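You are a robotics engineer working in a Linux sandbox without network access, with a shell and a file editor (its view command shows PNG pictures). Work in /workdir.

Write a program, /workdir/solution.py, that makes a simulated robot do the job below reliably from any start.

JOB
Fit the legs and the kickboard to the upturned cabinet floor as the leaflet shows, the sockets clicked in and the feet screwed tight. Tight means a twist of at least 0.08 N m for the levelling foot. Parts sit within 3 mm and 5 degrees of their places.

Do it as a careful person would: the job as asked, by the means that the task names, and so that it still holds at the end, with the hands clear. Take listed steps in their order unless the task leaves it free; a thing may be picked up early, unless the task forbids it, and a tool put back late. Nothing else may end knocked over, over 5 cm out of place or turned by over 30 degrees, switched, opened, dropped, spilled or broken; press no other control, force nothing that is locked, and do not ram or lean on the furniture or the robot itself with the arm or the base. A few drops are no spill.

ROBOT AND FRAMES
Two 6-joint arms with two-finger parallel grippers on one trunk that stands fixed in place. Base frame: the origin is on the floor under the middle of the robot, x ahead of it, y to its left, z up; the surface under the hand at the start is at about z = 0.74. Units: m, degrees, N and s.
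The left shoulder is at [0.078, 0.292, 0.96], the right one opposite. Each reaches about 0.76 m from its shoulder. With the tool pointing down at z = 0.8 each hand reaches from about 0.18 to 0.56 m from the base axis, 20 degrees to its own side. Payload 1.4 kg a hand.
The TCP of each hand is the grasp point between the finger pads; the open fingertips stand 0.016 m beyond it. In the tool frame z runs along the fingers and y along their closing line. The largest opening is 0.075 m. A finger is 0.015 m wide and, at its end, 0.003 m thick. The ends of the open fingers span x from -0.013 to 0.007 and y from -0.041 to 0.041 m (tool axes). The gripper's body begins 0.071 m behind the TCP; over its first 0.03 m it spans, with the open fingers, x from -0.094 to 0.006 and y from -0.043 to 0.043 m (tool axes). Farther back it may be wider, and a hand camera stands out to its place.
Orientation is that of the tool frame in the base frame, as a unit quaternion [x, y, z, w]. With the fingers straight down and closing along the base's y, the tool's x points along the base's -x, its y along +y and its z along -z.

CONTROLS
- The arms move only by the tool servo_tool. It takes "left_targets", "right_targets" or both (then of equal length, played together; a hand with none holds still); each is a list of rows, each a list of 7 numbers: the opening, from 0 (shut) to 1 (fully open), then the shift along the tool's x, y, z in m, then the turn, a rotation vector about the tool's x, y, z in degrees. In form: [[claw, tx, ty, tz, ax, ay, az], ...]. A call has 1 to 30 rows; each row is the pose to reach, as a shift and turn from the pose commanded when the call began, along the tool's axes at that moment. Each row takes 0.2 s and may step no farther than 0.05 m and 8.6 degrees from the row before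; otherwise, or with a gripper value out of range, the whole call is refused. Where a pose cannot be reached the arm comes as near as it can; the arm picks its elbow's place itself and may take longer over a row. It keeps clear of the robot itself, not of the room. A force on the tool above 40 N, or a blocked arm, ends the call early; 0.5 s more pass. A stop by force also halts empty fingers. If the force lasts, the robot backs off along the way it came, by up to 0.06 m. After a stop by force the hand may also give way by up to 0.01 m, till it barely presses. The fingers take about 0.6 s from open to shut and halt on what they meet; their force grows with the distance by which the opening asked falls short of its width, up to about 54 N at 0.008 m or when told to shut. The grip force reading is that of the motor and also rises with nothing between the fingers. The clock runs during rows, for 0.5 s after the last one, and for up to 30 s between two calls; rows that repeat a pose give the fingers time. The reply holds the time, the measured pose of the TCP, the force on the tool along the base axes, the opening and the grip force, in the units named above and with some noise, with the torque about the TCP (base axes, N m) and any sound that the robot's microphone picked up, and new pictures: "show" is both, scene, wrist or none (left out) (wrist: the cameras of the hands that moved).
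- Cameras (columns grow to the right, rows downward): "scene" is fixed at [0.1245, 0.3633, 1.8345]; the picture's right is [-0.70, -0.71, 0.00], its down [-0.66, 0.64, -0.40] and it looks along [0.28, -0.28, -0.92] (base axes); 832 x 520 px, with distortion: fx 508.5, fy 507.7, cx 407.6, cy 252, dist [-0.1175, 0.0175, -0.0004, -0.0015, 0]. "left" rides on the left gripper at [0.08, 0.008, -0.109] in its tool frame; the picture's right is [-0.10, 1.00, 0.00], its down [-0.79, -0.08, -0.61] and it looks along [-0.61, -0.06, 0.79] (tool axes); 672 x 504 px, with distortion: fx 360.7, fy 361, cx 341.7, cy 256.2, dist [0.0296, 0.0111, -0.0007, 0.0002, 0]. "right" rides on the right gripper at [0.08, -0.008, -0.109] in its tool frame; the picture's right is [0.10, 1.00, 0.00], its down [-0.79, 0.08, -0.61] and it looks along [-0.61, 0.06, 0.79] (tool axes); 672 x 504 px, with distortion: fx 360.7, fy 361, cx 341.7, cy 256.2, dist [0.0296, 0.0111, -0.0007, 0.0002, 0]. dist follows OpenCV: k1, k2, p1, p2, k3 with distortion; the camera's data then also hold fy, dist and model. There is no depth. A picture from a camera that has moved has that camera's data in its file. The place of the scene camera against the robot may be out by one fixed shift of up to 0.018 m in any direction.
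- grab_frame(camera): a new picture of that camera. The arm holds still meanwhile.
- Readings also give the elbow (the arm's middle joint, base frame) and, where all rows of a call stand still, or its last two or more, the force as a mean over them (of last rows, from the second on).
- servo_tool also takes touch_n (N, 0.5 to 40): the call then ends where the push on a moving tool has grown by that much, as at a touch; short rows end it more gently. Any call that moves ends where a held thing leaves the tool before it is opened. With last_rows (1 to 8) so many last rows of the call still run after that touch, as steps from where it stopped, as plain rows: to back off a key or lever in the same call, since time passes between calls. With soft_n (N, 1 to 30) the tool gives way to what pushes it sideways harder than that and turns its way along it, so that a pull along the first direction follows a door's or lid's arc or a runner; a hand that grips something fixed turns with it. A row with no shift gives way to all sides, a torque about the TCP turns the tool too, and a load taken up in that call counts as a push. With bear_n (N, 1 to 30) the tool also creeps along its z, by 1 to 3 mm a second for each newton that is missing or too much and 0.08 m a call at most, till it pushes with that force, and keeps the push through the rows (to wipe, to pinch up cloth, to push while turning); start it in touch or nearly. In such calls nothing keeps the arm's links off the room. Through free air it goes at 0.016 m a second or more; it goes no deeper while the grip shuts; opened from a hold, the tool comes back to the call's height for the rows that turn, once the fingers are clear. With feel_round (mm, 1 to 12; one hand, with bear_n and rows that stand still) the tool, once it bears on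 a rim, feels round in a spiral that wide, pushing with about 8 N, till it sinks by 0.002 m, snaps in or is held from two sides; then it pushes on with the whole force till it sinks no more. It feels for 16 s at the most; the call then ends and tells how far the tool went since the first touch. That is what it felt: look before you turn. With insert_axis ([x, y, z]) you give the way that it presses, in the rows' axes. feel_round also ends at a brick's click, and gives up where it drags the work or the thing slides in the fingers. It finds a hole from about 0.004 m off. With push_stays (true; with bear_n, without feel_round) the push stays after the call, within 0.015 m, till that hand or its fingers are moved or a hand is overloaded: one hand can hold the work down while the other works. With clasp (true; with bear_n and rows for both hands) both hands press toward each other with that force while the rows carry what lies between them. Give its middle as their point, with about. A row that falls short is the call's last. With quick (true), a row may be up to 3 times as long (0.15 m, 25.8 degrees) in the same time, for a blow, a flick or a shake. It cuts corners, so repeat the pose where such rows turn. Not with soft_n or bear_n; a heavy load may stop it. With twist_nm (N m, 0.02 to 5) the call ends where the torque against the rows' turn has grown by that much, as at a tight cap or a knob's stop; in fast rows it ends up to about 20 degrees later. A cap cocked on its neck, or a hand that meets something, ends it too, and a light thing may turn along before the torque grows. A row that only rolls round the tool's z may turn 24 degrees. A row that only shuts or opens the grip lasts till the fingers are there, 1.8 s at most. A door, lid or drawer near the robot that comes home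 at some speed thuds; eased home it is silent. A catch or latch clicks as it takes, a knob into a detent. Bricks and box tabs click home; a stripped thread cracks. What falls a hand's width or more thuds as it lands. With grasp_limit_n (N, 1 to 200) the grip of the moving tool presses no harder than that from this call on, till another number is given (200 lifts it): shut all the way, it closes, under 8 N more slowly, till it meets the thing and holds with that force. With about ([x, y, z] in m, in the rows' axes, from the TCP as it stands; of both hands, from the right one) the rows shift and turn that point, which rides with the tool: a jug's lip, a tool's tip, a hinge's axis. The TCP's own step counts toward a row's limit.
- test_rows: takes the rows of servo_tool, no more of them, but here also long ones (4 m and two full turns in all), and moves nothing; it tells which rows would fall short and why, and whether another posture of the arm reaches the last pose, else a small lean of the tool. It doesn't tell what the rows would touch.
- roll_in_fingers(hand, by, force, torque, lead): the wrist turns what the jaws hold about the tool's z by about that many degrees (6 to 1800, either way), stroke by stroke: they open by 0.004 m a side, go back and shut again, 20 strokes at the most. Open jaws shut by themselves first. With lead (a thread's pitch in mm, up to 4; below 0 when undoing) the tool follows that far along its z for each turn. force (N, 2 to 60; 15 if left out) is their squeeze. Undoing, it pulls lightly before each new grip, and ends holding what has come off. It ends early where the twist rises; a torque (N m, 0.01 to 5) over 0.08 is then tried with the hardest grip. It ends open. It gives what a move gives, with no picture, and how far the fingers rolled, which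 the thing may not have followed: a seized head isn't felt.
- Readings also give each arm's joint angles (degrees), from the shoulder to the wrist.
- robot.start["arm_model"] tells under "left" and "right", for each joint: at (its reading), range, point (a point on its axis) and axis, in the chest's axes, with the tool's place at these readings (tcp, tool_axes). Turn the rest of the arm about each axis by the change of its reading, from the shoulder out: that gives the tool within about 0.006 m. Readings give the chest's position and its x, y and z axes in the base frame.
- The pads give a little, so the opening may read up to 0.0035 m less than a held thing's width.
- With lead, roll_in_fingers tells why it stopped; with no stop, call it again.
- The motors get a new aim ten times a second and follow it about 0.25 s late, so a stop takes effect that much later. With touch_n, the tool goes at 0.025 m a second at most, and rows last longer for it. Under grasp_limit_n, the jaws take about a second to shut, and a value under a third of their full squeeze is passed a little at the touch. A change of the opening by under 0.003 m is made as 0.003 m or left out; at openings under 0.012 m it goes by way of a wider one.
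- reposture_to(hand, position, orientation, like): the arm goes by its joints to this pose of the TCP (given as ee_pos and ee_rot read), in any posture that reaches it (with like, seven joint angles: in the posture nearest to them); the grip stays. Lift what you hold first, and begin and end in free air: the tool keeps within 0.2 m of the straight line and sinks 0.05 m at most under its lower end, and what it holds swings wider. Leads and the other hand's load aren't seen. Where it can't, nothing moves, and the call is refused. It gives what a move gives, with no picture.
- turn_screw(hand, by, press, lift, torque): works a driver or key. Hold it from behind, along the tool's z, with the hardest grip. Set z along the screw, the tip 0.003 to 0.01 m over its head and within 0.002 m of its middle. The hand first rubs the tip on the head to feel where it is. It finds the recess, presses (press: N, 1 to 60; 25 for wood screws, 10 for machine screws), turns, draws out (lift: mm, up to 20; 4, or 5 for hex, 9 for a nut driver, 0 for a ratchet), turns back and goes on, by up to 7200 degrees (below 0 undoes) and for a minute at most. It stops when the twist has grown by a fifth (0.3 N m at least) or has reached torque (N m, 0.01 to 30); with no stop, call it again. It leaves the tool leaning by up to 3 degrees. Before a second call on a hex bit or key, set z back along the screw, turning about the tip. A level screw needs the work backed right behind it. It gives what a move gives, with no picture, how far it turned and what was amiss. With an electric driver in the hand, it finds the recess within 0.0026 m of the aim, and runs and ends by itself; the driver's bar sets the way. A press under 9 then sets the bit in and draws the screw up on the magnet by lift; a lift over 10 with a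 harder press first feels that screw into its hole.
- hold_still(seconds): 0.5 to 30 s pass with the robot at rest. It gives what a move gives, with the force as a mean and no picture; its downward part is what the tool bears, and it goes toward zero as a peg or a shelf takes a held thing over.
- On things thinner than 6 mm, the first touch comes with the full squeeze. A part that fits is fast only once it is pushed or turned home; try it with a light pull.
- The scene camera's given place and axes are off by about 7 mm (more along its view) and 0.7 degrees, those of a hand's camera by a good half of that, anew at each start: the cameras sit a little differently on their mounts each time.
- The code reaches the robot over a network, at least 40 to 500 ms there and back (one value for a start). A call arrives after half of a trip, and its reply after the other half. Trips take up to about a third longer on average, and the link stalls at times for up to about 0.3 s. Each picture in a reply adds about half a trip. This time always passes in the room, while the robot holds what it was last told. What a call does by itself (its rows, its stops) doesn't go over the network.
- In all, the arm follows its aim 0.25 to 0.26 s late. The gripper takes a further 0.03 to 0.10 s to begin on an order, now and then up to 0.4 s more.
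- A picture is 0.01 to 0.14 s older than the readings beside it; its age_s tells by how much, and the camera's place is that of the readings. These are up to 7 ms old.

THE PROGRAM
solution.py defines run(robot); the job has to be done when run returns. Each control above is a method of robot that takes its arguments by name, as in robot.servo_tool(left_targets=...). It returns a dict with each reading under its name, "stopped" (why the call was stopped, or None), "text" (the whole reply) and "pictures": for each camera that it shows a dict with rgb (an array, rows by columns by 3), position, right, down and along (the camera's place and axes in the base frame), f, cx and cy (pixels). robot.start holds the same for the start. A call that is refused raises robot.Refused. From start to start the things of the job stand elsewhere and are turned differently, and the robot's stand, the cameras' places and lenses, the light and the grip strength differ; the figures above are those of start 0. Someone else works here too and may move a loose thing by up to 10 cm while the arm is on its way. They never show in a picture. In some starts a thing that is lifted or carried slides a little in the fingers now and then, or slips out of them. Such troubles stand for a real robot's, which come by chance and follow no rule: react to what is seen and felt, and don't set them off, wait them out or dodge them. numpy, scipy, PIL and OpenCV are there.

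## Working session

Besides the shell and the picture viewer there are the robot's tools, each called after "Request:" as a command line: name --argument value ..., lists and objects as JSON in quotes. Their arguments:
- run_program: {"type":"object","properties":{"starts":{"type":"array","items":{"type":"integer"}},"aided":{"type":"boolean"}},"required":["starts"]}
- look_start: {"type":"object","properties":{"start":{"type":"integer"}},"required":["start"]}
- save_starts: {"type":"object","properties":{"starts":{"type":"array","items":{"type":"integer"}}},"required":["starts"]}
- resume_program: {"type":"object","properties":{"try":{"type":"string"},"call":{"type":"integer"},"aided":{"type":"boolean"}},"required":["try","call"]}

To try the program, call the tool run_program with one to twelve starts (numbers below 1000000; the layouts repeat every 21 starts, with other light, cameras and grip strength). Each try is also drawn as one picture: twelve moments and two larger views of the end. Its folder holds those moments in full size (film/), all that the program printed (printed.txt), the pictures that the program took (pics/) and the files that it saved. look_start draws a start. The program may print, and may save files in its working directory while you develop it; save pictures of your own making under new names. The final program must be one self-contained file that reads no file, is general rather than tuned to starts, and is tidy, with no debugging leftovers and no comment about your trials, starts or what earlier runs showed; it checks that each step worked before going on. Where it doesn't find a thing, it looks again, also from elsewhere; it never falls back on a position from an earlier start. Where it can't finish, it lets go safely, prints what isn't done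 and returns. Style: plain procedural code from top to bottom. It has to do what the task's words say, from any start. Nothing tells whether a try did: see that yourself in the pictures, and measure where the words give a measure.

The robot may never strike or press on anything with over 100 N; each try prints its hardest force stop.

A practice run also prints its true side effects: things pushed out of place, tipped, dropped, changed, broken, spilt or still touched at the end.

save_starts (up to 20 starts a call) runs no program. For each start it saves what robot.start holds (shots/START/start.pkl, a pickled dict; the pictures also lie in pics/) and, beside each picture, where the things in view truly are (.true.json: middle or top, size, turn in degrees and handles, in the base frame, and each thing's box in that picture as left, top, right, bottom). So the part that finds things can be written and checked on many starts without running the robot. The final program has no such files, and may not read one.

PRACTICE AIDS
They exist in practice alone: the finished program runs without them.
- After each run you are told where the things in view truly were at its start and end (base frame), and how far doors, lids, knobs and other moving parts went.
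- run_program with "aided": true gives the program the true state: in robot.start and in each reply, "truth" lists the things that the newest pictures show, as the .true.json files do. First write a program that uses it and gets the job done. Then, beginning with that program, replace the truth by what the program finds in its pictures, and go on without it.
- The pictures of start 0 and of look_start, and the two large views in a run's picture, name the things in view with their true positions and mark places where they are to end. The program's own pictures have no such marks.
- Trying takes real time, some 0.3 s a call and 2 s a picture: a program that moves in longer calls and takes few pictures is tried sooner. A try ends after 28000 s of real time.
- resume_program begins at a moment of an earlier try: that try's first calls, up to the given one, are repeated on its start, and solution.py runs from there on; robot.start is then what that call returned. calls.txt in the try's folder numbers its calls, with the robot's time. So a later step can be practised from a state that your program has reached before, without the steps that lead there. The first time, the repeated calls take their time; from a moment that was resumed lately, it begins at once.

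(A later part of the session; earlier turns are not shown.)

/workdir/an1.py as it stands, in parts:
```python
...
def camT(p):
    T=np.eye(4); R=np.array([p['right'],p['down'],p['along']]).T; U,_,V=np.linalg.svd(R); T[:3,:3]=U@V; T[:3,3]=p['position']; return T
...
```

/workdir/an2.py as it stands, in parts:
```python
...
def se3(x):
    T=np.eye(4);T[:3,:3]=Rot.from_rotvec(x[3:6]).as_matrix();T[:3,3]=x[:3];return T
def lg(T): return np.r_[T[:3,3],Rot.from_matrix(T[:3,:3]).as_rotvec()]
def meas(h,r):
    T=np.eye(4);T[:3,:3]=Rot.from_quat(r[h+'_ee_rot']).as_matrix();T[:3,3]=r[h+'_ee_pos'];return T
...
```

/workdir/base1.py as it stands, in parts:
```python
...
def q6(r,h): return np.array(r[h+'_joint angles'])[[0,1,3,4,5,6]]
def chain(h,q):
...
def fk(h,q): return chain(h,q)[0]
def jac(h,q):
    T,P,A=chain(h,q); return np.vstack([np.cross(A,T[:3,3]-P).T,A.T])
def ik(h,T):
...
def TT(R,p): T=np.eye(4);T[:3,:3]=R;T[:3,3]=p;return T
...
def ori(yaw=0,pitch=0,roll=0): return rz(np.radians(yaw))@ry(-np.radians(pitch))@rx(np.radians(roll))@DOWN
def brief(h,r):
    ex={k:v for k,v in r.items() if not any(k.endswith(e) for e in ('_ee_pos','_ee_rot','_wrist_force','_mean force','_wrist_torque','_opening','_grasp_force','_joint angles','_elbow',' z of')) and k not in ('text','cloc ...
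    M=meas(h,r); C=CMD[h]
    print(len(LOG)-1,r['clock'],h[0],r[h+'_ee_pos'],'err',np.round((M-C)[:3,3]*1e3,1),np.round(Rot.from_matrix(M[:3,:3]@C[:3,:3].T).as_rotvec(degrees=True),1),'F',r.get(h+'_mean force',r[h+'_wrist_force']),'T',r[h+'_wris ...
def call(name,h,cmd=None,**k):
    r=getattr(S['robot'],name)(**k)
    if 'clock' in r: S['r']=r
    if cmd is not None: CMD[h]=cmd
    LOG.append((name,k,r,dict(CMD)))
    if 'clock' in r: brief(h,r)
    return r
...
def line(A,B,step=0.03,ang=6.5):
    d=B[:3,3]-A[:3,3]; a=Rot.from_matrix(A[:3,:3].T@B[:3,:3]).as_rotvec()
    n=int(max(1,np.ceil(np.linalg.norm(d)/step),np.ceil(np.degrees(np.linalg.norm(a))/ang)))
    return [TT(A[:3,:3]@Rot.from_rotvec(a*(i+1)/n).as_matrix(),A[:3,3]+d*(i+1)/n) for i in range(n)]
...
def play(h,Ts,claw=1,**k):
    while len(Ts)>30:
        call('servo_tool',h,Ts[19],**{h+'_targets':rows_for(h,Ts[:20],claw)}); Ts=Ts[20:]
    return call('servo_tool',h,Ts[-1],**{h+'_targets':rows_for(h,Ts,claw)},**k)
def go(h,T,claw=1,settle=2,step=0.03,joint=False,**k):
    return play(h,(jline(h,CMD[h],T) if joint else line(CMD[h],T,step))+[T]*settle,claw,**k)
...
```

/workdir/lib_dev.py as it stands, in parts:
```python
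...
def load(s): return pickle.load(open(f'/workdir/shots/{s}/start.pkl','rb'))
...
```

View /workdir/tmp/a.png

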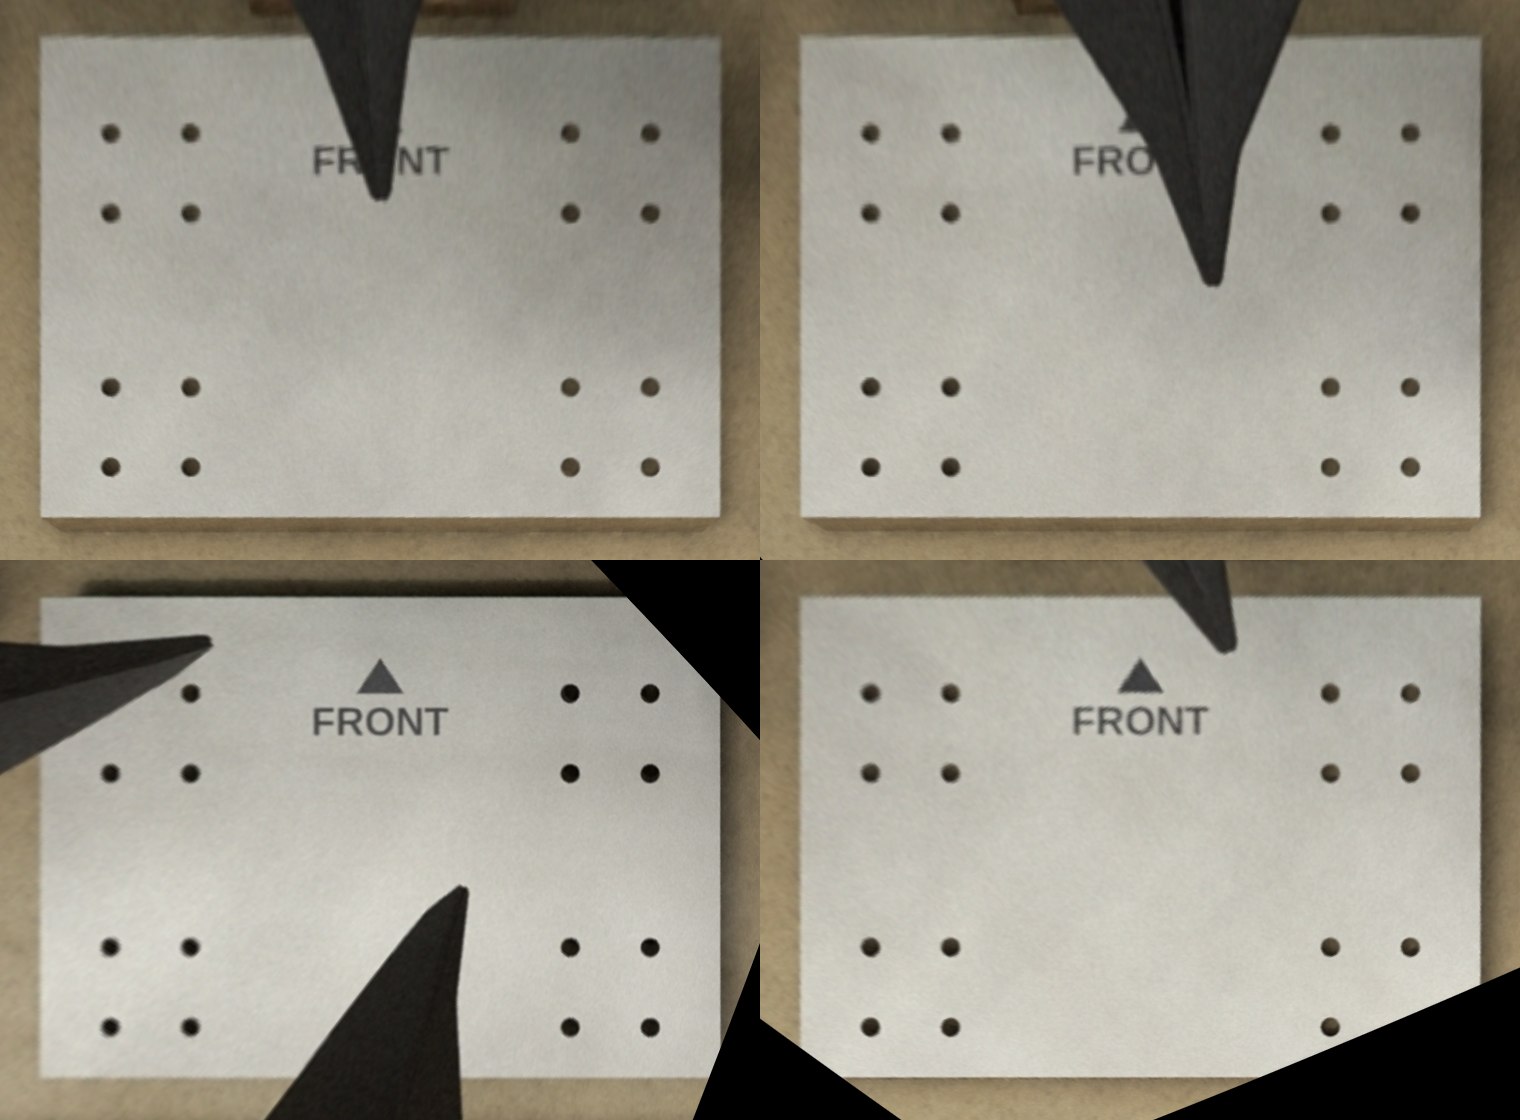

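```bash
cd /workdir
cat > an4.py <<'E'
from an2 import *
np.set_printoptions(suppress=True,linewidth=200,precision=2)
D=pickle.load(open('tmp/cal2.pkl','rb'))
def grav(h,q):
    T,P,A=chain(h,q)
    pts=[(P[1]+P[2])/2,(P[2]+P[3])/2,(P[3]+P[4])/2,P[4]+0.07*T[:3,2]]; ms=[1.47,.98,.47,1.0]; first=[1,2,3,5]
    return np.array([sum(m*np.cross(p-P[j],[0,0,-9.8])@A[j] for p,m,f in zip(pts,ms,first) if f>=j) for j in range(6)])
if __name__=='__main__':
 for s in (11,15,3):
  for h in ('left','right'):
    V=[d for d in D if d['s']==s and d['h']==h and d['rms']<.12 and len(d['j'])>=8]
    if len(V)<8: continue
    for d in V:
        d['M']=meas(h,d['r']); d['q']=ik(h,d['M']); d['X']=np.linalg.inv(d['M'])@camT(d['p']); d['g']=grav(h,d['q']); d['Tt']=d['T']@se3(np.zeros(6)); d['Tt'][:3,3]-=d['F'][:3,1]*.0015
        d['e']=ik(h,d['c'])-d['q']
    def res(x,mode):
        o=[]
        for d in V:
            dq=x[:6].copy()
            if 'g' in mode: dq+=x[12:18]*d['g']
            if 'b' in mode: dq+=x[18:24]*np.tanh(d['e']/.2)
            if 's' in mode: dq+=x[27:33]*np.sin(np.radians(d['q']))+x[33:39]*np.cos(np.radians(d['q']))
            T=fk(h,d['q']+dq)@se3(np.r_[x[6:9]/1e3,np.radians(x[9:12])])
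            G=se3(np.r_[x[24:26]/1e3,0,0,0,0])@se3(np.r_[d['F'][:3,3],0,0,np.radians(x[26])])@se3(np.r_[-d['F'][:3,3],0,0,0])
            E=lg(np.linalg.inv(G@d['Tt']@np.linalg.inv(d['X']))@T); o.append(np.r_[E[:3]*1e3,np.degrees(E[3:])*4])
        return np.r_[np.concatenate(o),x[:24]*.02,x[24:27]*2,x[27:]*.02]
    print(s,h,len(V),'raw',np.sqrt((res(np.zeros(39),'')[:6*len(V)].reshape(-1,6)**2).mean(0))/[1,1,1,4,4,4])
    for mode in ('','g','gb'):
        z=least_squares(res,np.zeros(39),args=(mode,),method='lm'); x=z.x
        print('  ',mode,np.sqrt((z.fun[:6*len(V)].reshape(-1,6)**2).mean(0))/[1,1,1,4,4,4],'off',x[:6],'mnt',x[6:12],*(('g',x[12:18]) if 'g' in mode else ()),*(('b',x[18:24]) if 'b' in mode else ()))
E
python3 an4.py
```

```text
11 left 17 raw [8.09 1.88 3.84 1.   1.44 2.84]
    [0.67 0.49 1.   0.19 0.16 0.15] off [ 0.01 -0.12  1.08 -1.45 -1.44 -1.47] mnt [-7.24  0.31 -0.6  -0.15 -0.56  1.26]
   g [0.58 0.41 0.56 0.14 0.15 0.15] off [-0.02 -0.55  5.67 -1.15 -1.49 -1.44] mnt [-7.12  0.26  2.17 -0.22 -0.54  1.23] g [ 0.    0.02 -0.98  1.55  0.77  0.  ]
   gb [0.35 0.4  0.49 0.07 0.12 0.08] off [-0.06 -0.5   5.04 -1.22 -1.49 -1.58] mnt [-7.16  0.39  1.69 -0.22 -0.49  1.28] g [ 0.    0.02 -0.84  1.22  0.09  0.  ] b [-0.13 -0.02 -0.06 -0.11 -0.15 -0.05]
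15 left 21 raw [1.94 2.25 1.65 1.75 1.67 3.09]
    [0.96 0.84 0.89 0.15 0.23 0.18] off [ 1.11  0.21  0.13 -0.35  2.48 -1.47] mnt [-1.04  0.69 -1.7  -0.07 -0.51  0.93]
   g [0.72 0.71 0.95 0.16 0.18 0.18] off [ 1.13 -0.04 -0.56 -0.17  2.45 -1.53] mnt [-0.85  0.89  0.11 -0.11 -0.47  0.87] g [ 0.    0.03  0.07  0.83 -0.39  0.  ]
   gb [0.57 0.48 0.92 0.11 0.15 0.11] off [ 1.09  0.05 -1.09 -0.2   2.48 -1.54] mnt [-0.77  0.8  -0.38 -0.09 -0.43  0.94] g [ 0.    0.02  0.17  0.45 -0.73  0.  ] b [-0.17 -0.01 -0.01 -0.11 -0.12 -0.07]
15 right 20 raw [3.96 3.42 4.6  0.22 0.31 1.22]
    [0.69 0.86 0.88 0.17 0.16 0.21] off [-0.2  -0.39  1.11 -0.7  -0.21 -0.27] mnt [ 2.97 -1.93  2.29  0.01  0.21  1.21]
   g [0.7  0.63 0.83 0.13 0.16 0.2 ] off [-0.2  -0.64  0.83 -0.74 -0.2  -0.28] mnt [ 3.25 -1.94  3.38  0.03  0.27  1.22] g [ 0.    0.02  0.02  1.18 -0.24  0.  ]
   gb [0.48 0.49 0.86 0.12 0.11 0.07] off [-0.2  -0.56  0.58 -0.79 -0.26 -0.25] mnt [ 3.03 -1.85  2.39  0.05  0.21  1.19] g [ 0.    0.03  0.09  0.63 -0.5   0.  ] b [-0.16 -0.    0.02 -0.06 -0.15 -0.08]
3 left 20 raw [3.3  2.16 1.76 0.84 0.61 1.39]
    [0.93 0.67 0.65 0.14 0.19 0.14] off [-0.05  0.25  0.1   0.62  0.74  0.95] mnt [ 1.08 -0.43 -3.01  0.39 -0.54 -0.61]
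   g [0.69 0.62 0.68 0.16 0.17 0.13] off [-0.05  0.19 -0.66  0.79  0.71  0.88] mnt [ 1.38 -0.25 -1.81  0.35 -0.48 -0.63] g [ 0.    0.01  0.09  0.54 -0.58  0.  ]
   gb [0.56 0.4  0.56 0.1  0.12 0.1 ] off [-0.    0.27 -0.96  0.55  0.75  0.86] mnt [ 1.74 -0.3  -2.95  0.39 -0.41 -0.62] g [ 0.    0.01  0.17  0.32 -1.13  0.  ] b [-0.17 -0.05 -0.   -0.09 -0.14 -0.11]
3 right 20 raw [2.62 4.59 4.23 1.29 1.21 1.17]
    [0.74 0.77 0.81 0.12 0.15 0.16] off [-0.71  0.72 -0.45  1.12 -1.05 -1.47] mnt [-1.97 -1.7   0.77  0.39  0.1  -0.17]
   g [0.63 0.77 0.8  0.12 0.14 0.16] off [-0.73  0.85 -1.69  1.08 -1.07 -1.56] mnt [-1.84 -1.8   1.1   0.41  0.13 -0.17] g [ 0.   -0.01  0.21  0.46 -0.31  0.  ]
   gb [0.58 0.67 0.74 0.11 0.09 0.09] off [-0.78  0.86 -1.56  0.98 -1.11 -1.63] mnt [-1.58 -1.9   0.36  0.43  0.1  -0.18] g [ 0.    0.    0.18  0.52 -0.56  0.  ] b [-0.14 -0.02  0.04 -0.02 -0.1  -0.05]
```

```bash
cd /workdir
cat > an5.py <<'E'
from an4 import *
for s in (11,3):
  L=pickle.load(open(f'runs/006_start{s}/log.pkl','rb'))
  for h in ('left','right'):
    E=[];Tq=[];G=[];Dr=[];prev=None
    for n,k,r,c in L:
        q=ik(h,meas(h,r))
        if h+'_targets' in k and h+'_mean force' in r:
            w=np.r_[r[h+'_mean force'],r[h+'_wrist_torque']]
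            E.append(ik(h,c[h])-q);Tq.append(jac(h,q).T@w);G.append(grav(h,q));Dr.append(q-prev)
        prev=q
    E,Tq,G,Dr=map(np.array,(E,Tq,G,Dr))
    print(s,h)
    for j in range(6):
        A=np.c_[Tq[:,j],np.ones(len(E))]; x=np.linalg.lstsq(A,E[:,j],rcond=None)[0]
        m=abs(Dr[:,j])>3; B=np.c_[np.sign(Dr[m,j]),np.ones(m.sum()),G[m,j]-G[m,j].mean(),np.sign(Dr[m,j])*(G[m,j]-G[m,j].mean())]; y=np.linalg.lstsq(B,E[m,j],rcond=None)[0]
        print('  j',j,'e=a*tau+b',x,'res %.2f'%np.std(E[:,j]-A@x),'| band,off,g,band*g',y,'res %.2f'%np.std(E[m,j]-B@y),'g %.1f+-%.1f'%(G[:,j].mean(),G[:,j].std()))
E
python3 an5.py
```

```text
Traceback (most recent call last):
  File "/workdir/an5.py", line 7, in <module>
    q=ik(h,meas(h,r))
           ~~~~^^^^^
  File "/workdir/an2.py", line 6, in meas
    T=np.eye(4);T[:3,:3]=Rot.from_quat(r[h+'_ee_rot']).as_matrix();T[:3,3]=r[h+'_ee_pos'];return T
                                       ~^^^^^^^^^^^^^
KeyError: 'left_ee_rot'
```

```bash
cd /workdir; sed -i 's/for n,k,r,c in L:/for n,k,r,c in L[:-1]:/' an5.py; python3 an5.py
```

```text
11 left
  j 0 e=a*tau+b [-0.81  0.02] res 0.34 | band,off,g,band*g [ 0.38 -0.    0.    0.  ] res 0.22 g 0.0+-0.0
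  j 1 e=a*tau+b [ 1.21 -0.45] res 0.81 | band,off,g,band*g [ 1.11 -0.27 -0.06  0.16] res 0.24 g 6.0+-1.8
  j 2 e=a*tau+b [-0.56 -0.  ] res 0.31 | band,off,g,band*g [ 1.17 -0.03 -0.45 -0.33] res 0.20 g 5.0+-0.2
  j 3 e=a*tau+b [0.18 0.05] res 1.01 | band,off,g,band*g [1.1  0.05 0.15 0.28] res 0.22 g 0.2+-0.2
  j 4 e=a*tau+b [0.26 0.09] res 1.10 | band,off,g,band*g [ 1.12 -0.08  0.05  0.15] res 0.16 g 0.0+-0.1
  j 5 e=a*tau+b [-2.37  0.15] res 0.73 | band,off,g,band*g [ 0.81 -0.01 -0.    0.  ] res 0.25 g -0.0+-0.0
11 right
  j 0 e=a*tau+b [-0.57  0.04] res 0.41 | band,off,g,band*g [0.27 0.03 0.   0.  ] res 0.24 g 0.0+-0.0
  j 1 e=a*tau+b [ 1.4 -0.2] res 0.99 | band,off,g,band*g [ 1.35 -0.26  0.02  0.17] res 0.16 g 7.2+-2.1
  j 2 e=a*tau+b [-0.51 -0.01] res 0.38 | band,off,g,band*g [ 0.99 -0.15  0.64  0.4 ] res 0.31 g 5.0+-0.2
  j 3 e=a*tau+b [ 0.45 -0.12] res 0.88 | band,off,g,band*g [ 1.03  0.03 -0.53  0.94] res 0.32 g 0.2+-0.2
  j 4 e=a*tau+b [-2.39 -0.04] res 0.90 | band,off,g,band*g [ 1.    0.03 -0.31  0.21] res 0.14 g -0.0+-0.1
  j 5 e=a*tau+b [-2.42 -0.27] res 0.88 | band,off,g,band*g [ 0.94 -0.07  0.    0.  ] res 0.37 g 0.0+-0.0
3 left
  j 0 e=a*tau+b [-0.38  0.08] res 0.36 | band,off,g,band*g [0.27 0.08 0.   0.  ] res 0.27 g 0.0+-0.0
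  j 1 e=a*tau+b [ 0.87 -0.24] res 1.18 | band,off,g,band*g [ 1.42 -0.19 -0.04  0.15] res 0.22 g 7.0+-1.6
  j 2 e=a*tau+b [-0.48 -0.15] res 0.51 | band,off,g,band*g [ 1.04 -0.23  0.11 -0.08] res 0.39 g 5.0+-0.2
  j 3 e=a*tau+b [ 0.06 -0.15] res 1.15 | band,off,g,band*g [ 1.18  0.   -0.13  0.36] res 0.31 g 0.2+-0.2
  j 4 e=a*tau+b [-1.43  0.11] res 0.97 | band,off,g,band*g [ 0.95  0.02 -0.5  -0.1 ] res 0.10 g 0.0+-0.2
  j 5 e=a*tau+b [-2.1   0.05] res 0.91 | band,off,g,band*g [ 0.98  0.07 -0.   -0.  ] res 0.27 g -0.0+-0.0
3 right
  j 0 e=a*tau+b [-0.37 -0.09] res 0.29 | band,off,g,band*g [ 0.21 -0.09  0.    0.  ] res 0.21 g 0.0+-0.0
  j 1 e=a*tau+b [ 1.23 -0.32] res 0.86 | band,off,g,band*g [ 1.78 -0.25 -0.16  0.05] res 0.22 g 8.9+-1.6
  j 2 e=a*tau+b [-0.42 -0.03] res 0.53 | band,off,g,band*g [ 1.06 -0.14  0.84 -0.16] res 0.55 g 5.1+-0.1
  j 3 e=a*tau+b [ 0.24 -0.08] res 0.96 | band,off,g,band*g [ 1.01 -0.04 -1.2  -0.05] res 0.35 g 0.3+-0.2
  j 4 e=a*tau+b [-1.84 -0.05] res 0.86 | band,off,g,band*g [ 0.86 -0.02 -0.49  0.04] res 0.11 g -0.0+-0.1
  j 5 e=a*tau+b [-1.23 -0.03] res 0.93 | band,off,g,band*g [ 0.97  0.06  0.   -0.  ] res 0.23 g 0.0+-0.0
```

```bash
cd /workdir; sed -i 's/^    print(len(LOG)-1,r/    print(len(LOG)-1,r/; s/^def brief(h,r):/OUT=open("out.txt","w")\ndef print(*a): OUT.write(" ".join(map(str,a))+"\\n"); OUT.flush()\ndef brief(h,r):/' base1.py; cat base1.py > solution.py; cat >> solution.py <<'E'
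def main(robot):
    h='left'
    T=TT(ori(-30,15),[0.42,0.15,0.93])
    go(h,T,joint=True)
    q0=ik(h,T)
    for d in list(np.arange(0,2.6,.25))+list(np.arange(2.5,-2.6,-.25))+list(np.arange(-2.5,0.1,.5)):
        play(h,[fk(h,q0+d)]*2)
    call('hold_still',h,seconds=3)
    call('hold_still',h,seconds=10)
    rng=np.random.default_rng(0)
    b=np.array([.35,1.3,1.1,1.1,1.0,.9])
    for i in range(10):
        G=T.copy(); G[:3,3]+=rng.uniform(-1,1,3)*(0.03 if i<4 else 0.004); G[:3,:3]=Rot.from_rotvec(rng.uniform(-1,1,3)*(.1 if i<4 else .02)).as_matrix()@G[:3,:3]
        g=ik(h,G)
        for it in range(4):
            q=ik(h,meas(h)); e=g-q
            c=np.where(abs(e)>.04,g+np.sign(e)*b,g)
            C=fk(h,c)
            play(h,line(CMD[h],C,.015,3)+[C]*2)
            q2=ik(h,meas(h)); mv=(abs(e)>.04)
            lag=(c-q2)*np.sign(e)
            b=np.where(mv,np.where((q2-q)*np.sign(e)>.03,lag,b+.15),b)
            print('   SERVO',i,it,np.round(g-q2,2),np.round((meas(h)-G)[:3,3]*1e3,1),np.round(b,2))
E
```

```text
(no output)
```

Request:
run_program --starts '[11]'

```text
start 11: the program ran to its end; ended at 128 s after 81 calls; force stops 0; side effects: none; picture: runs/007_start11/film.png
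truly, at the start (base frame, m): cabinet floor middle [0.339, -0.006, 0.748], turned -88.0 degrees; cabinet leg middle [0.59, 0.279, 0.787], turned -59.0 degrees; cabinet leg middle [0.432, 0.317, 0.787], turned 66.0 degrees; cabinet leg middle [0.333, 0.432, 0.787], turned 78.0 degrees; cabinet leg middle [0.585, 0.064, 0.787], turned -92.0 degrees; plinth clip middle [0.271, -0.256, 0.748], turned -80.0 degrees; plinth clip middle [0.23, -0.349, 0.748], turned -92.0 degrees; green kickboard middle [0.509, 0.03, 0.803], turned -90.0 degrees; leg socket middle [0.292, 0.323, 0.759], turned -129.0 degrees; levelling foot middle [0.211, -0.085, 0.772], turned -124.0 degrees; leg socket middle [0.432, 0.417, 0.759], turned 121.0 degrees; levelling foot middle [0.308, -0.395, 0.772], turned -17.0 degrees; leg socket middle [0.576, 0.386, 0.759], turned 74.0 degrees; levelling foot middle [0.388, -0.406, 0.772], turned -8.0 degrees; leg socket middle [0.224, 0.471, 0.759], turned -31.0 degrees; levelling foot middle [0.58, -0.29, 0.772], turned 157.0 degrees
truly, at the end (base frame, m): cabinet floor middle [0.339, -0.006, 0.748], turned -88.0 degrees; cabinet leg middle [0.59, 0.279, 0.787], turned -59.0 degrees; cabinet leg middle [0.432, 0.317, 0.787], turned 66.0 degrees; cabinet leg middle [0.333, 0.432, 0.787], turned 78.0 degrees; cabinet leg middle [0.585, 0.064, 0.787], turned -92.0 degrees; plinth clip middle [0.271, -0.256, 0.748], turned -80.0 degrees; plinth clip middle [0.23, -0.349, 0.748], turned -92.0 degrees; green kickboard middle [0.509, 0.03, 0.803], turned -90.0 degrees; leg socket middle [0.292, 0.323, 0.759], turned -129.0 degrees; levelling foot middle [0.211, -0.085, 0.772], turned -124.0 degrees; leg socket middle [0.432, 0.417, 0.759], turned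 121.0 degrees; levelling foot middle [0.308, -0.395, 0.772], turned -17.0 degrees; leg socket middle [0.576, 0.386, 0.759], turned 74.0 degrees; levelling foot middle [0.388, -0.406, 0.772], turned -8.0 degrees; leg socket middle [0.224, 0.471, 0.759], turned -31.0 degrees; levelling foot middle [0.58, -0.29, 0.772], turned 157.0 degrees
```

```bash
cd /workdir; R=$(ls -d runs/*_start11 | tail -1); grep SERVO $R/out.txt; python3 - <<E
from an4 import *
L=pickle.load(open('$R/log.pkl','rb'))
h='left'; q0=ik(h,L[1][3][h])
for n,k,r,c in L[1:43]: print(r['clock'],'%.2f'%(ik(h,c[h])-q0)[0],ik(h,meas(h,r))-q0,r.get(h+'_mean force'))
E
```

```text
   SERVO 0 0 [-0.25  0.15 -0.32  0.09 -0.36 -0.23] [-1.4 -0.4 -0.6] [0.6  1.45 0.78 1.01 1.36 0.67]
   SERVO 0 1 [ 0.05 -0.44 -0.05 -0.35  0.28  0.02] [-2.2  0.4 -3.2] [0.54 1.01 0.83 0.66 1.08 0.65]
   SERVO 0 2 [-0.28 -0.17 -0.27  0.   -0.29 -0.02] [-1.9 -0.5 -2.5] [0.26 1.18 0.98 0.66 0.79 0.65]
   SERVO 0 3 [ 0.02 -0.22 -0.14 -0.09 -0.14  0.01] [-1.   1.  -2.2] [0.24 1.33 1.13 0.66 0.93 0.65]
   SERVO 1 0 [ 0.41 -0.04 -0.07  0.27  0.2  -0.08] [ 1.5  1.7 -0.6] [0.65 1.29 1.19 0.93 1.13 0.73]
   SERVO 1 1 [ 0.05  0.09 -0.02  0.19 -0.16  0.22] [1.1 0.6 0.5] [0.7  1.2  1.22 1.13 0.97 0.51]
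   SERVO 1 2 [-0.34 -0.13  0.12 -0.29  0.05 -0.09] [-1.6 -2.1 -0.3] [0.37 1.07 1.22 0.84 0.92 0.43]
   SERVO 1 3 [ 0.08  0.1  -0.14 -0.05 -0.15 -0.01] [-0.4  1.2  0.1] [0.28 0.97 1.08 0.89 0.76 0.44]
   SERVO 2 0 [ 0.39  0.66 -0.67  0.32 -0.15  0.39] [0.4 3.8 1.5] [0.68 1.63 1.75 1.21 0.91 0.83]
   SERVO 2 1 [-0.05  0.1  -0.08  0.25 -0.12 -0.05] [ 0.7 -0.3  0.3] [0.63 1.73 1.83 1.46 1.03 0.78]
   SERVO 2 2 [ 0.37 -0.31  0.39 -0.3   0.03  0.27] [ 1.5  2.5 -0.5] [0.26 1.41 1.45 1.16 1.   0.51]
   SERVO 2 3 [ 0.1  -0.17 -0.82  0.21  0.07  0.11] [-2.1  1.6 -4.9] [0.36 1.59 0.63 0.95 1.   0.62]
   SERVO 3 0 [-0.22 -0.07  0.3  -0.12 -0.3   0.06] [ 0.7 -0.9  0.8] [0.58 1.66 0.93 1.06 0.7  0.68]
   SERVO 3 1 [ 0.08 -0.1   0.21 -0.08 -0.04 -0.15] [0.8 0.2 0.3] [0.5  1.81 1.14 1.15 0.74 0.53]
   SERVO 3 2 [-0.26  0.25 -0.24  0.16  0.03 -0.04] [-1.1 -1.6  0.5] [0.23 1.56 0.9  0.98 0.72 0.56]
   SERVO 3 3 [ 0.05 -0.26 -0.09  0.02  0.01 -0.06] [-0.5  0.4 -2. ] [0.19 1.31 0.98 1.01 0.72 0.56]
   SERVO 4 0 [ 0.3  -0.06 -0.39  0.1   0.15 -0.31] [-0.8  1.8 -2.2] [0.48 1.25 1.37 1.11 0.87 0.87]
   SERVO 4 1 [ 0.19 -0.02  0.23 -0.12  0.03  0.33] [1.1 1.1 0.9] [0.68 1.26 1.14 0.99 0.9  0.54]
   SERVO 4 2 [-0.15 -0.08 -0.3   0.03  0.13 -0.02] [-1.7 -0.8 -1.9] [0.53 1.26 0.85 0.95 0.9  0.52]
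   SERVO 4 3 [ 0.26  0.11 -0.39  0.14  0.05  0.14] [-0.4  2.  -1.1] [0.27 1.16 1.   0.95 0.95 0.52]
   SERVO 5 0 [-0.24 -0.22 -0.01 -0.29 -0.25 -0.32] [-1.8 -0.5 -1.6] [0.03 1.31 0.98 1.24 1.2  0.85]
   SERVO 5 1 [-0.02 -0.16 -0.01  0.38  0.05 -0.12] [ 1.2 -0.9 -1. ] [0.05 1.47 0.98 0.87 1.15 0.97]
   SERVO 5 2 [-0.07 -0.17  0.03  0.17 -0.36  0.14] [ 1.   0.3 -0.9] [0.05 1.62 0.98 1.04 0.78 0.83]
   SERVO 5 3 [-0.03  0.09 -0.1  -0.02 -0.04 -0.23] [-0.6 -0.   0.1] [0.08 1.53 0.98 1.02 0.83 0.6 ]
   SERVO 6 0 [-0.41 -0.16 -0.04  0.02 -0.3   0.03] [-0.9 -1.7 -1.2] [0.49 1.68 1.02 1.04 1.13 0.57]
   SERVO 6 1 [-0.   -0.16  0.04 -0.01  0.09 -0.08] [-0.1 -0.3 -0.9] [0.5  1.83 1.02 1.04 1.04 0.57]
   SERVO 6 2 [-0.11  0.17 -0.07  0.05 -0.32 -0.14] [0.  0.1 0.8] [0.5  1.66 1.02 1.04 0.72 0.72]
   SERVO 6 3 [ 0.06 -0.08  0.15 -0.1   0.1   0.09] [0.3 0.1 0.1] [0.43 1.57 0.87 0.94 0.62 0.63]
   SERVO 7 0 [-0.08 -0.33  0.24 -0.28  0.07 -0.14] [-0.6 -0.7 -1.1] [0.35 1.24 1.11 1.22 0.69 0.5 ]
   SERVO 7 1 [ 0.24 -0.14 -0.27  0.13 -0.02 -0.17] [-0.2  1.8 -2.1] [0.11 1.39 0.84 1.09 0.67 0.65]
   SERVO 7 2 [ 0.05 -0.14 -0.27  0.17  0.2  -0.03] [-0.8 -0.  -2.1] [0.16 1.54 0.99 1.24 0.67 0.68]
   SERVO 7 3 [ 0.03  0.15 -0.22 -0.2   0.07 -0.17] [-1.8  0.6 -0.1] [0.31 1.38 1.21 1.04 0.74 0.68]
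   SERVO 8 0 [-0.32 -0.08 -0.22  0.13 -0.59 -0.03] [-0.7 -0.3 -1.5] [0.63 1.46 1.43 1.17 1.32 0.71]
   SERVO 8 1 [ 0.09 -0.07 -0.16 -0.07  0.29 -0.09] [-1.2  0.1 -1.2] [0.54 1.61 1.59 1.09 1.04 0.71]
   SERVO 8 2 [-0.24  0.05  0.04  0.07  0.09 -0.02] [-0.3 -2.   0.5] [0.3  1.57 1.55 1.02 1.13 0.73]
   SERVO 8 3 [-0.03 -0.68  0.1  -0.04 -0.38 -0.01] [ 0.3  0.8 -3.9] [0.32 0.88 1.55 0.98 0.75 0.73]
   SERVO 9 0 [ 0.12 -0.45 -0.28 -0.21  0.27 -0.06] [-2.3  1.  -4.3] [0.45 1.34 1.28 1.19 1.02 0.67]
   SERVO 9 1 [ 0.13 -0.41  0.12  0.11 -0.04  0.12] [ 1.2  0.7 -2. ] [0.6  1.75 1.15 1.09 0.98 0.55]
   SERVO 9 2 [-0.09 -0.32  0.   -0.04  0.16 -0.12] [-0.8 -0.9 -2.1] [0.51 2.07 1.15 1.04 0.82 0.43]
   SERVO 9 3 [ 0.3   0.33 -0.08  0.15 -0.12 -0.04] [1.3 2.  1.8] [0.21 1.74 1.15 0.89 0.7  0.47]
2.1 0.00 [-0.24 -0.76  0.77  1.42  1.16  1.02] [-5.8, 2.8, -1.97]
3.3 -0.00 [-0.23 -0.71  0.68  1.47  1.14  0.92] [-5.63, 2.8, -1.64]
4.5 0.25 [-0.22 -0.69  0.7   1.18  1.07  0.94] None
6.0 0.50 [-0.04 -0.32  0.51  1.36  1.15  0.89] None
7.2 0.75 [ 0.29 -0.36  0.8   1.12  1.31  0.95] None
8.4 1.00 [ 0.43 -0.03  0.7   1.2   1.16  0.99] None
9.6 1.25 [ 0.72 -0.04  0.72  1.22  1.3   0.92] None
10.8 1.50 [0.92 0.34 0.71 1.22 1.4  1.01] None
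12.1 1.75 [1.28 0.79 0.83 1.21 1.36 1.14] None
13.3 2.00 [1.39 0.82 0.83 1.28 1.39 1.47] None
14.5 2.25 [1.82 1.07 1.06 1.39 1.45 1.45] None
15.7 2.50 [1.89 1.11 1.71 1.29 1.51 1.76] None
16.9 2.50 [1.9  1.19 1.62 1.41 1.5  1.88] [-0.28, 1.24, 1.89]
18.2 2.25 [1.83 1.3  1.58 1.81 1.52 1.71] None
19.4 2.00 [1.83 1.32 1.55 1.82 1.52 1.7 ] None
20.6 1.75 [1.7  1.2  1.7  1.67 1.41 1.72] None
21.9 1.50 [1.58 1.26 1.68 1.62 1.41 1.83] None
23.1 1.25 [1.57 1.29 1.59 1.68 1.41 1.81] None
24.4 1.00 [1.5  1.2  1.7  1.54 1.3  1.76] None
25.6 0.75 [1.44 1.2  1.6  1.65 1.38 1.43] None
26.8 0.50 [0.95 1.22 1.53 1.59 1.34 1.31] None
28.0 0.25 [0.68 1.05 1.59 1.21 1.12 0.93] None
29.2 -0.00 [0.37 1.14 1.13 1.21 0.88 0.54] None
30.4 -0.25 [0.32 1.11 0.95 1.07 0.91 0.45] None
31.6 -0.50 [ 0.07  1.09  0.64  0.81  0.69 -0.02] None
32.9 -0.75 [-0.34  0.88  0.68  0.48  0.22 -0.26] None
34.1 -1.00 [-0.32  0.61  0.21  0.07  0.24 -0.36] None
35.3 -1.25 [-0.53  0.53  0.26 -0.15  0.09 -0.7 ] None
36.5 -1.50 [-1.04  0.37 -0.27 -0.34 -0.6  -0.91] None
37.7 -1.75 [-1.29 -0.06 -0.56 -0.79 -0.88 -1.12] None
38.9 -2.00 [-1.46 -0.08 -0.96 -0.73 -1.01 -1.3 ] None
40.2 -2.25 [-1.72 -0.39 -1.18 -1.13 -1.34 -1.63] None
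41.4 -2.50 [-2.08 -0.91 -1.02 -1.36 -1.61 -1.84] None
42.6 -2.50 [-2.08 -0.82 -1.29 -1.29 -1.59 -1.84] [-0.71, -0.78, -3.19]
43.8 -2.00 [-1.9  -0.81 -1.31 -1.28 -1.57 -1.89] None
45.0 -1.50 [-1.72 -0.72 -1.48 -1.09 -1.42 -1.74] None
46.2 -1.00 [-1.52 -0.81 -1.33 -1.16 -1.39 -1.79] None
47.5 -0.50 [-0.88 -0.81 -1.13 -1.16 -1.2  -1.05] None
48.7 -0.00 [-0.62 -0.71 -0.93 -1.07 -0.69 -0.74] None
52.5 -0.00 [-0.55 -0.69 -0.85 -1.06 -0.68 -0.67] [0.48, 0.99, 1.37]
63.3 -0.00 [-0.43 -0.56 -0.81 -0.9  -0.71 -0.67] [0.17, 0.96, 1.14]
65.3 -1.76 [-1.16  4.62 -0.02 -3.64 -5.08  5.08] [0.27, -0.87, 2.61]
```

```bash
cd /workdir; R=runs/007_start11; python3 - <<E
from an4 import *
L=pickle.load(open('$R/log.pkl','rb'))
h='left'; q0=ik(h,L[1][3][h])
for n,k,r,c in L[1:42]: print(r['clock'],'%.2f'%(ik(h,c[h])-q0)[0],np.round(q6(r,h)-q0,1),r[h+'_ee_pos'],r[h+'_elbow'],r['right_ee_pos'],r['right_ee_rot'],np.round(ik(h,meas(h,r))-q6(r,h),2))
E
```

```text
2.1 0.00 [-0.2 -0.7  0.7  1.4  1.1  0.9] [0.4129, 0.1575, 0.9309] [0.168, 0.2551, 1.2059] [0.2556, -0.1054, 1.0139] [-0.009, 1.0, 0.0, 0.015] [-0.03 -0.08  0.03  0.    0.05  0.08]
3.3 -0.00 [-0.2 -0.7  0.7  1.4  1.1  0.8] [0.4131, 0.1574, 0.931] [0.168, 0.2551, 1.2059] [0.2556, -0.1054, 1.0139] [-0.009, 1.0, 0.0, 0.015] [-0.02 -0.03 -0.06  0.05  0.04  0.08]
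4.5 0.25 [-0.2 -0.7  0.7  1.1  1.1  0.9] [0.414, 0.1567, 0.9308] [0.1678, 0.2549, 1.205] [0.2556, -0.1054, 1.0139] [-0.009, 1.0, 0.0, 0.015] [-0.02 -0.01 -0.04  0.06 -0.04 -0.  ]
6.0 0.50 [-0.  -0.5  0.7  1.1  1.1  0.9] [0.4136, 0.1558, 0.9293] [0.1689, 0.2551, 1.205] [0.2556, -0.1054, 1.0139] [-0.009, 1.0, 0.0, 0.015] [-0.03  0.16 -0.23  0.24  0.04 -0.05]
7.2 0.75 [ 0.3 -0.3  0.7  1.2  1.2  0.9] [0.4126, 0.1543, 0.9283] [0.169, 0.2542, 1.205] [0.2556, -0.1054, 1.0139] [-0.009, 1.0, 0.0, 0.015] [ 0.   -0.08  0.06 -0.1   0.1   0.01]
8.4 1.00 [0.4 0.  0.7 1.2 1.2 0.9] [0.412, 0.1531, 0.9266] [0.17, 0.2531, 1.2039] [0.2556, -0.1054, 1.0139] [-0.009, 1.0, 0.0, 0.015] [ 0.04 -0.05 -0.04 -0.02 -0.05  0.05]
9.6 1.25 [0.7 0.  0.7 1.2 1.3 0.9] [0.4113, 0.1518, 0.9266] [0.17, 0.252, 1.204] [0.2556, -0.1054, 1.0139] [-0.009, 1.0, 0.0, 0.015] [ 0.03 -0.06 -0.02  0.   -0.   -0.02]
10.8 1.50 [0.9 0.3 0.7 1.2 1.3 0.9] [0.4107, 0.1508, 0.9243] [0.1711, 0.2522, 1.2042] [0.2556, -0.1054, 1.0139] [-0.009, 1.0, 0.0, 0.015] [ 0.03  0.02 -0.03 -0.    0.09  0.07]
12.1 1.75 [1.3 0.8 0.7 1.2 1.4 1.1] [0.4089, 0.1488, 0.9209] [0.1731, 0.25, 1.203] [0.2556, -0.1054, 1.0139] [-0.009, 1.0, 0.0, 0.015] [-0.02 -0.03  0.09 -0.01 -0.05 -0.  ]
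13.3 2.00 [1.4 0.8 0.8 1.2 1.4 1.4] [0.4082, 0.1481, 0.9207] [0.1731, 0.25, 1.203] [0.2556, -0.1054, 1.0139] [-0.009, 1.0, 0.0, 0.015] [-0.    0.   -0.01  0.06 -0.02  0.03]
14.5 2.25 [1.8 0.9 1.2 1.2 1.4 1.5] [0.4055, 0.1464, 0.9181] [0.173, 0.2491, 1.2029] [0.2555, -0.1054, 1.0139] [-0.009, 1.0, 0.0, 0.015] [ 0.03  0.15 -0.18  0.17  0.05 -0.09]
15.7 2.50 [1.8 1.1 1.6 1.4 1.4 1.7] [0.4027, 0.1471, 0.915] [0.174, 0.2479, 1.2019] [0.2555, -0.1054, 1.0139] [-0.009, 1.0, 0.0, 0.015] [ 0.1  -0.01  0.07 -0.13  0.1   0.02]
16.9 2.50 [1.9 1.2 1.6 1.4 1.4 1.7] [0.4025, 0.147, 0.9149] [0.174, 0.2479, 1.2019] [0.2555, -0.1054, 1.0139] [-0.009, 1.0, 0.0, 0.015] [ 0.01 -0.03 -0.02 -0.01  0.1   0.14]
18.2 2.25 [1.9 1.2 1.6 1.7 1.5 1.8] [0.4013, 0.1482, 0.9144] [0.174, 0.2479, 1.2019] [0.2555, -0.1054, 1.0139] [-0.009, 1.0, 0.0, 0.015] [-0.06  0.08 -0.06  0.09  0.01 -0.14]
19.4 2.00 [1.8 1.3 1.6 1.7 1.5 1.7] [0.4014, 0.1482, 0.9144] [0.174, 0.2479, 1.2019] [0.2555, -0.1055, 1.0139] [-0.009, 1.0, 0.0, 0.015] [ 0.04 -0.   -0.09  0.1   0.01 -0.04]
20.6 1.75 [1.7 1.2 1.6 1.7 1.5 1.7] [0.4016, 0.1487, 0.9145] [0.174, 0.2479, 1.2019] [0.2555, -0.1055, 1.0139] [-0.009, 1.0, 0.0, 0.015] [ 0.01 -0.03  0.06 -0.05 -0.1  -0.02]
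21.9 1.50 [1.6 1.2 1.6 1.7 1.4 1.7] [0.4021, 0.1492, 0.9142] [0.1739, 0.2491, 1.202] [0.2555, -0.1055, 1.0139] [-0.009, 1.0, 0.0, 0.015] [-0.01  0.04  0.04 -0.1   0.    0.09]
23.1 1.25 [1.6 1.2 1.6 1.6 1.4 1.7] [0.4023, 0.1492, 0.9144] [0.1739, 0.2491, 1.202] [0.2555, -0.1055, 1.0139] [-0.009, 1.0, 0.0, 0.015] [-0.02  0.07 -0.05  0.06  0.    0.07]
24.4 1.00 [1.5 1.2 1.6 1.6 1.3 1.7] [0.4025, 0.1493, 0.9145] [0.1739, 0.2491, 1.202] [0.2555, -0.1055, 1.0139] [-0.009, 1.0, 0.0, 0.015] [ 0.01 -0.02  0.06 -0.08 -0.    0.02]
25.6 0.75 [1.4 1.2 1.5 1.6 1.3 1.4] [0.4029, 0.1501, 0.9149] [0.1739, 0.2491, 1.202] [0.2555, -0.1055, 1.0139] [-0.009, 1.0, 0.0, 0.015] [ 0.05 -0.02  0.06  0.02  0.07 -0.01]
26.8 0.50 [0.9 1.2 1.5 1.5 1.3 1.2] [0.4047, 0.1528, 0.9151] [0.1751, 0.25, 1.2021] [0.2555, -0.1055, 1.0139] [-0.009, 1.0, 0.0, 0.015] [ 0.06 -0.   -0.01  0.07  0.04  0.07]
28.0 0.25 [0.7 1.1 1.4 1.3 1.1 0.9] [0.4066, 0.1535, 0.9159] [0.175, 0.2511, 1.202] [0.2555, -0.1055, 1.0139] [-0.009, 1.0, 0.0, 0.015] [-0.01 -0.07  0.15 -0.11  0.02 -0.01]
29.2 -0.00 [0.4 1.1 1.1 1.2 0.9 0.6] [0.4093, 0.1541, 0.9173] [0.175, 0.2511, 1.202] [0.2555, -0.1055, 1.0139] [-0.009, 1.0, 0.0, 0.015] [-0.02  0.02 -0.   -0.01 -0.03 -0.11]
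30.4 -0.25 [0.3 1.1 0.9 1.  0.9 0.3] [0.4109, 0.154, 0.9183] [0.175, 0.2511, 1.202] [0.2555, -0.1055, 1.0139] [-0.009, 1.0, 0.0, 0.015] [ 0.03 -0.01  0.02  0.05  0.    0.11]
31.6 -0.50 [0.1 1.1 0.6 0.8 0.8 0. ] [0.4139, 0.1542, 0.9199] [0.1748, 0.2519, 1.202] [0.2555, -0.1055, 1.0139] [-0.009, 1.0, -0.001, 0.015] [-0.02 -0.03  0.   -0.01 -0.12 -0.06]
32.9 -0.75 [-0.3  0.9  0.6  0.5  0.2 -0.3] [0.4158, 0.1551, 0.9211] [0.1751, 0.2532, 1.203] [0.2555, -0.1055, 1.0139] [-0.009, 1.0, -0.001, 0.015] [-0.03 -0.04  0.04 -0.04  0.01 -0.  ]
34.1 -1.00 [-0.4  0.5  0.3  0.   0.2 -0.4] [0.4197, 0.1535, 0.9251] [0.173, 0.254, 1.2029] [0.2555, -0.1055, 1.0139] [-0.009, 1.0, -0.001, 0.015] [ 0.09  0.09 -0.13  0.05  0.03 -0.01]
35.3 -1.25 [-0.6  0.5  0.2 -0.2  0.  -0.7] [0.4209, 0.1544, 0.9254] [0.173, 0.254, 1.2029] [0.2555, -0.1055, 1.0139] [-0.009, 1.0, -0.001, 0.015] [ 0.08  0.01  0.02  0.03  0.08 -0.04]
36.5 -1.50 [-1.   0.4 -0.3 -0.4 -0.6 -1. ] [0.4247, 0.1546, 0.929] [0.1728, 0.255, 1.2039] [0.2555, -0.1055, 1.0139] [-0.009, 1.0, -0.001, 0.015] [-0.03 -0.05 -0.01  0.04 -0.01  0.05]
37.7 -1.75 [-1.2 -0.1 -0.6 -0.8 -0.8 -1.2] [0.4284, 0.1543, 0.9334] [0.1719, 0.256, 1.204] [0.2555, -0.1055, 1.0139] [-0.009, 1.0, -0.001, 0.015] [-0.08  0.02 -0.   -0.01 -0.08  0.04]
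38.9 -2.00 [-1.5 -0.1 -0.9 -0.8 -1.  -1.4] [0.4303, 0.1546, 0.9354] [0.1721, 0.2571, 1.2042] [0.2555, -0.1055, 1.0139] [-0.009, 1.0, -0.001, 0.015] [ 0.05  0.   -0.09  0.05 -0.01  0.06]
40.2 -2.25 [-1.7 -0.5 -1.1 -1.2 -1.3 -1.6] [0.4334, 0.1546, 0.9388] [0.1701, 0.2581, 1.2049] [0.2555, -0.1055, 1.0139] [-0.009, 1.0, -0.001, 0.015] [-0.01  0.09 -0.12  0.05 -0.05 -0.07]
41.4 -2.50 [-2.1 -0.8 -1.2 -1.3 -1.6 -1.9] [0.4345, 0.1562, 0.9416] [0.1689, 0.2589, 1.206] [0.2555, -0.1055, 1.0139] [-0.009, 1.0, -0.001, 0.015] [ 0.03 -0.13  0.14 -0.08 -0.01  0.02]
42.6 -2.50 [-2.1 -0.9 -1.3 -1.3 -1.6 -1.9] [0.4354, 0.1559, 0.9423] [0.1689, 0.2589, 1.206] [0.2555, -0.1055, 1.0139] [-0.009, 1.0, -0.001, 0.015] [ 0.03  0.06 -0.03 -0.02 -0.    0.02]
43.8 -2.00 [-1.9 -0.8 -1.3 -1.3 -1.6 -1.9] [0.435, 0.1548, 0.9423] [0.1689, 0.2589, 1.206] [0.2555, -0.1055, 1.0139] [-0.009, 1.0, -0.001, 0.015] [ 0.01 -0.03 -0.05 -0.01  0.02 -0.03]
45.0 -1.50 [-1.7 -0.8 -1.3 -1.3 -1.5 -1.8] [0.4346, 0.154, 0.9424] [0.169, 0.2578, 1.2059] [0.2555, -0.1055, 1.0139] [-0.009, 1.0, -0.001, 0.015] [-0.01  0.06 -0.21  0.18  0.08  0.02]
46.2 -1.00 [-1.5 -0.8 -1.3 -1.3 -1.4 -1.8] [0.4338, 0.1529, 0.9423] [0.169, 0.2578, 1.2059] [0.2555, -0.1055, 1.0139] [-0.009, 1.0, -0.001, 0.015] [-0.01 -0.03 -0.07  0.11 -0.   -0.03]
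47.5 -0.50 [-0.9 -0.8 -1.1 -1.3 -1.2 -1.1] [0.4312, 0.1491, 0.9413] [0.1681, 0.2571, 1.2059] [0.2555, -0.1055, 1.0139] [-0.009, 1.0, -0.001, 0.015] [ 0.03 -0.03 -0.07  0.11 -0.    0.01]
48.7 -0.00 [-0.6 -0.8 -0.9 -1.2 -0.8 -0.9] [0.4297, 0.1491, 0.9396] [0.1679, 0.2561, 1.206] [0.2555, -0.1055, 1.0139] [-0.009, 1.0, -0.001, 0.015] [-0.01  0.07 -0.07  0.11  0.1   0.12]
52.5 -0.00 [-0.6 -0.7 -0.8 -1.1 -0.8 -0.8] [0.4291, 0.1488, 0.9391] [0.1679, 0.2561, 1.206] [0.2555, -0.1055, 1.0139] [-0.009, 1.0, -0.001, 0.015] [ 0.06 -0.01 -0.09  0.02  0.11  0.09]
63.3 -0.00 [-0.4 -0.7 -0.7 -1.1 -0.7 -0.8] [0.4279, 0.1483, 0.9379] [0.169, 0.2561, 1.205] [0.2555, -0.1055, 1.0139] [-0.009, 1.0, -0.001, 0.015] [-0.02  0.12 -0.15  0.18 -0.01  0.09]
```

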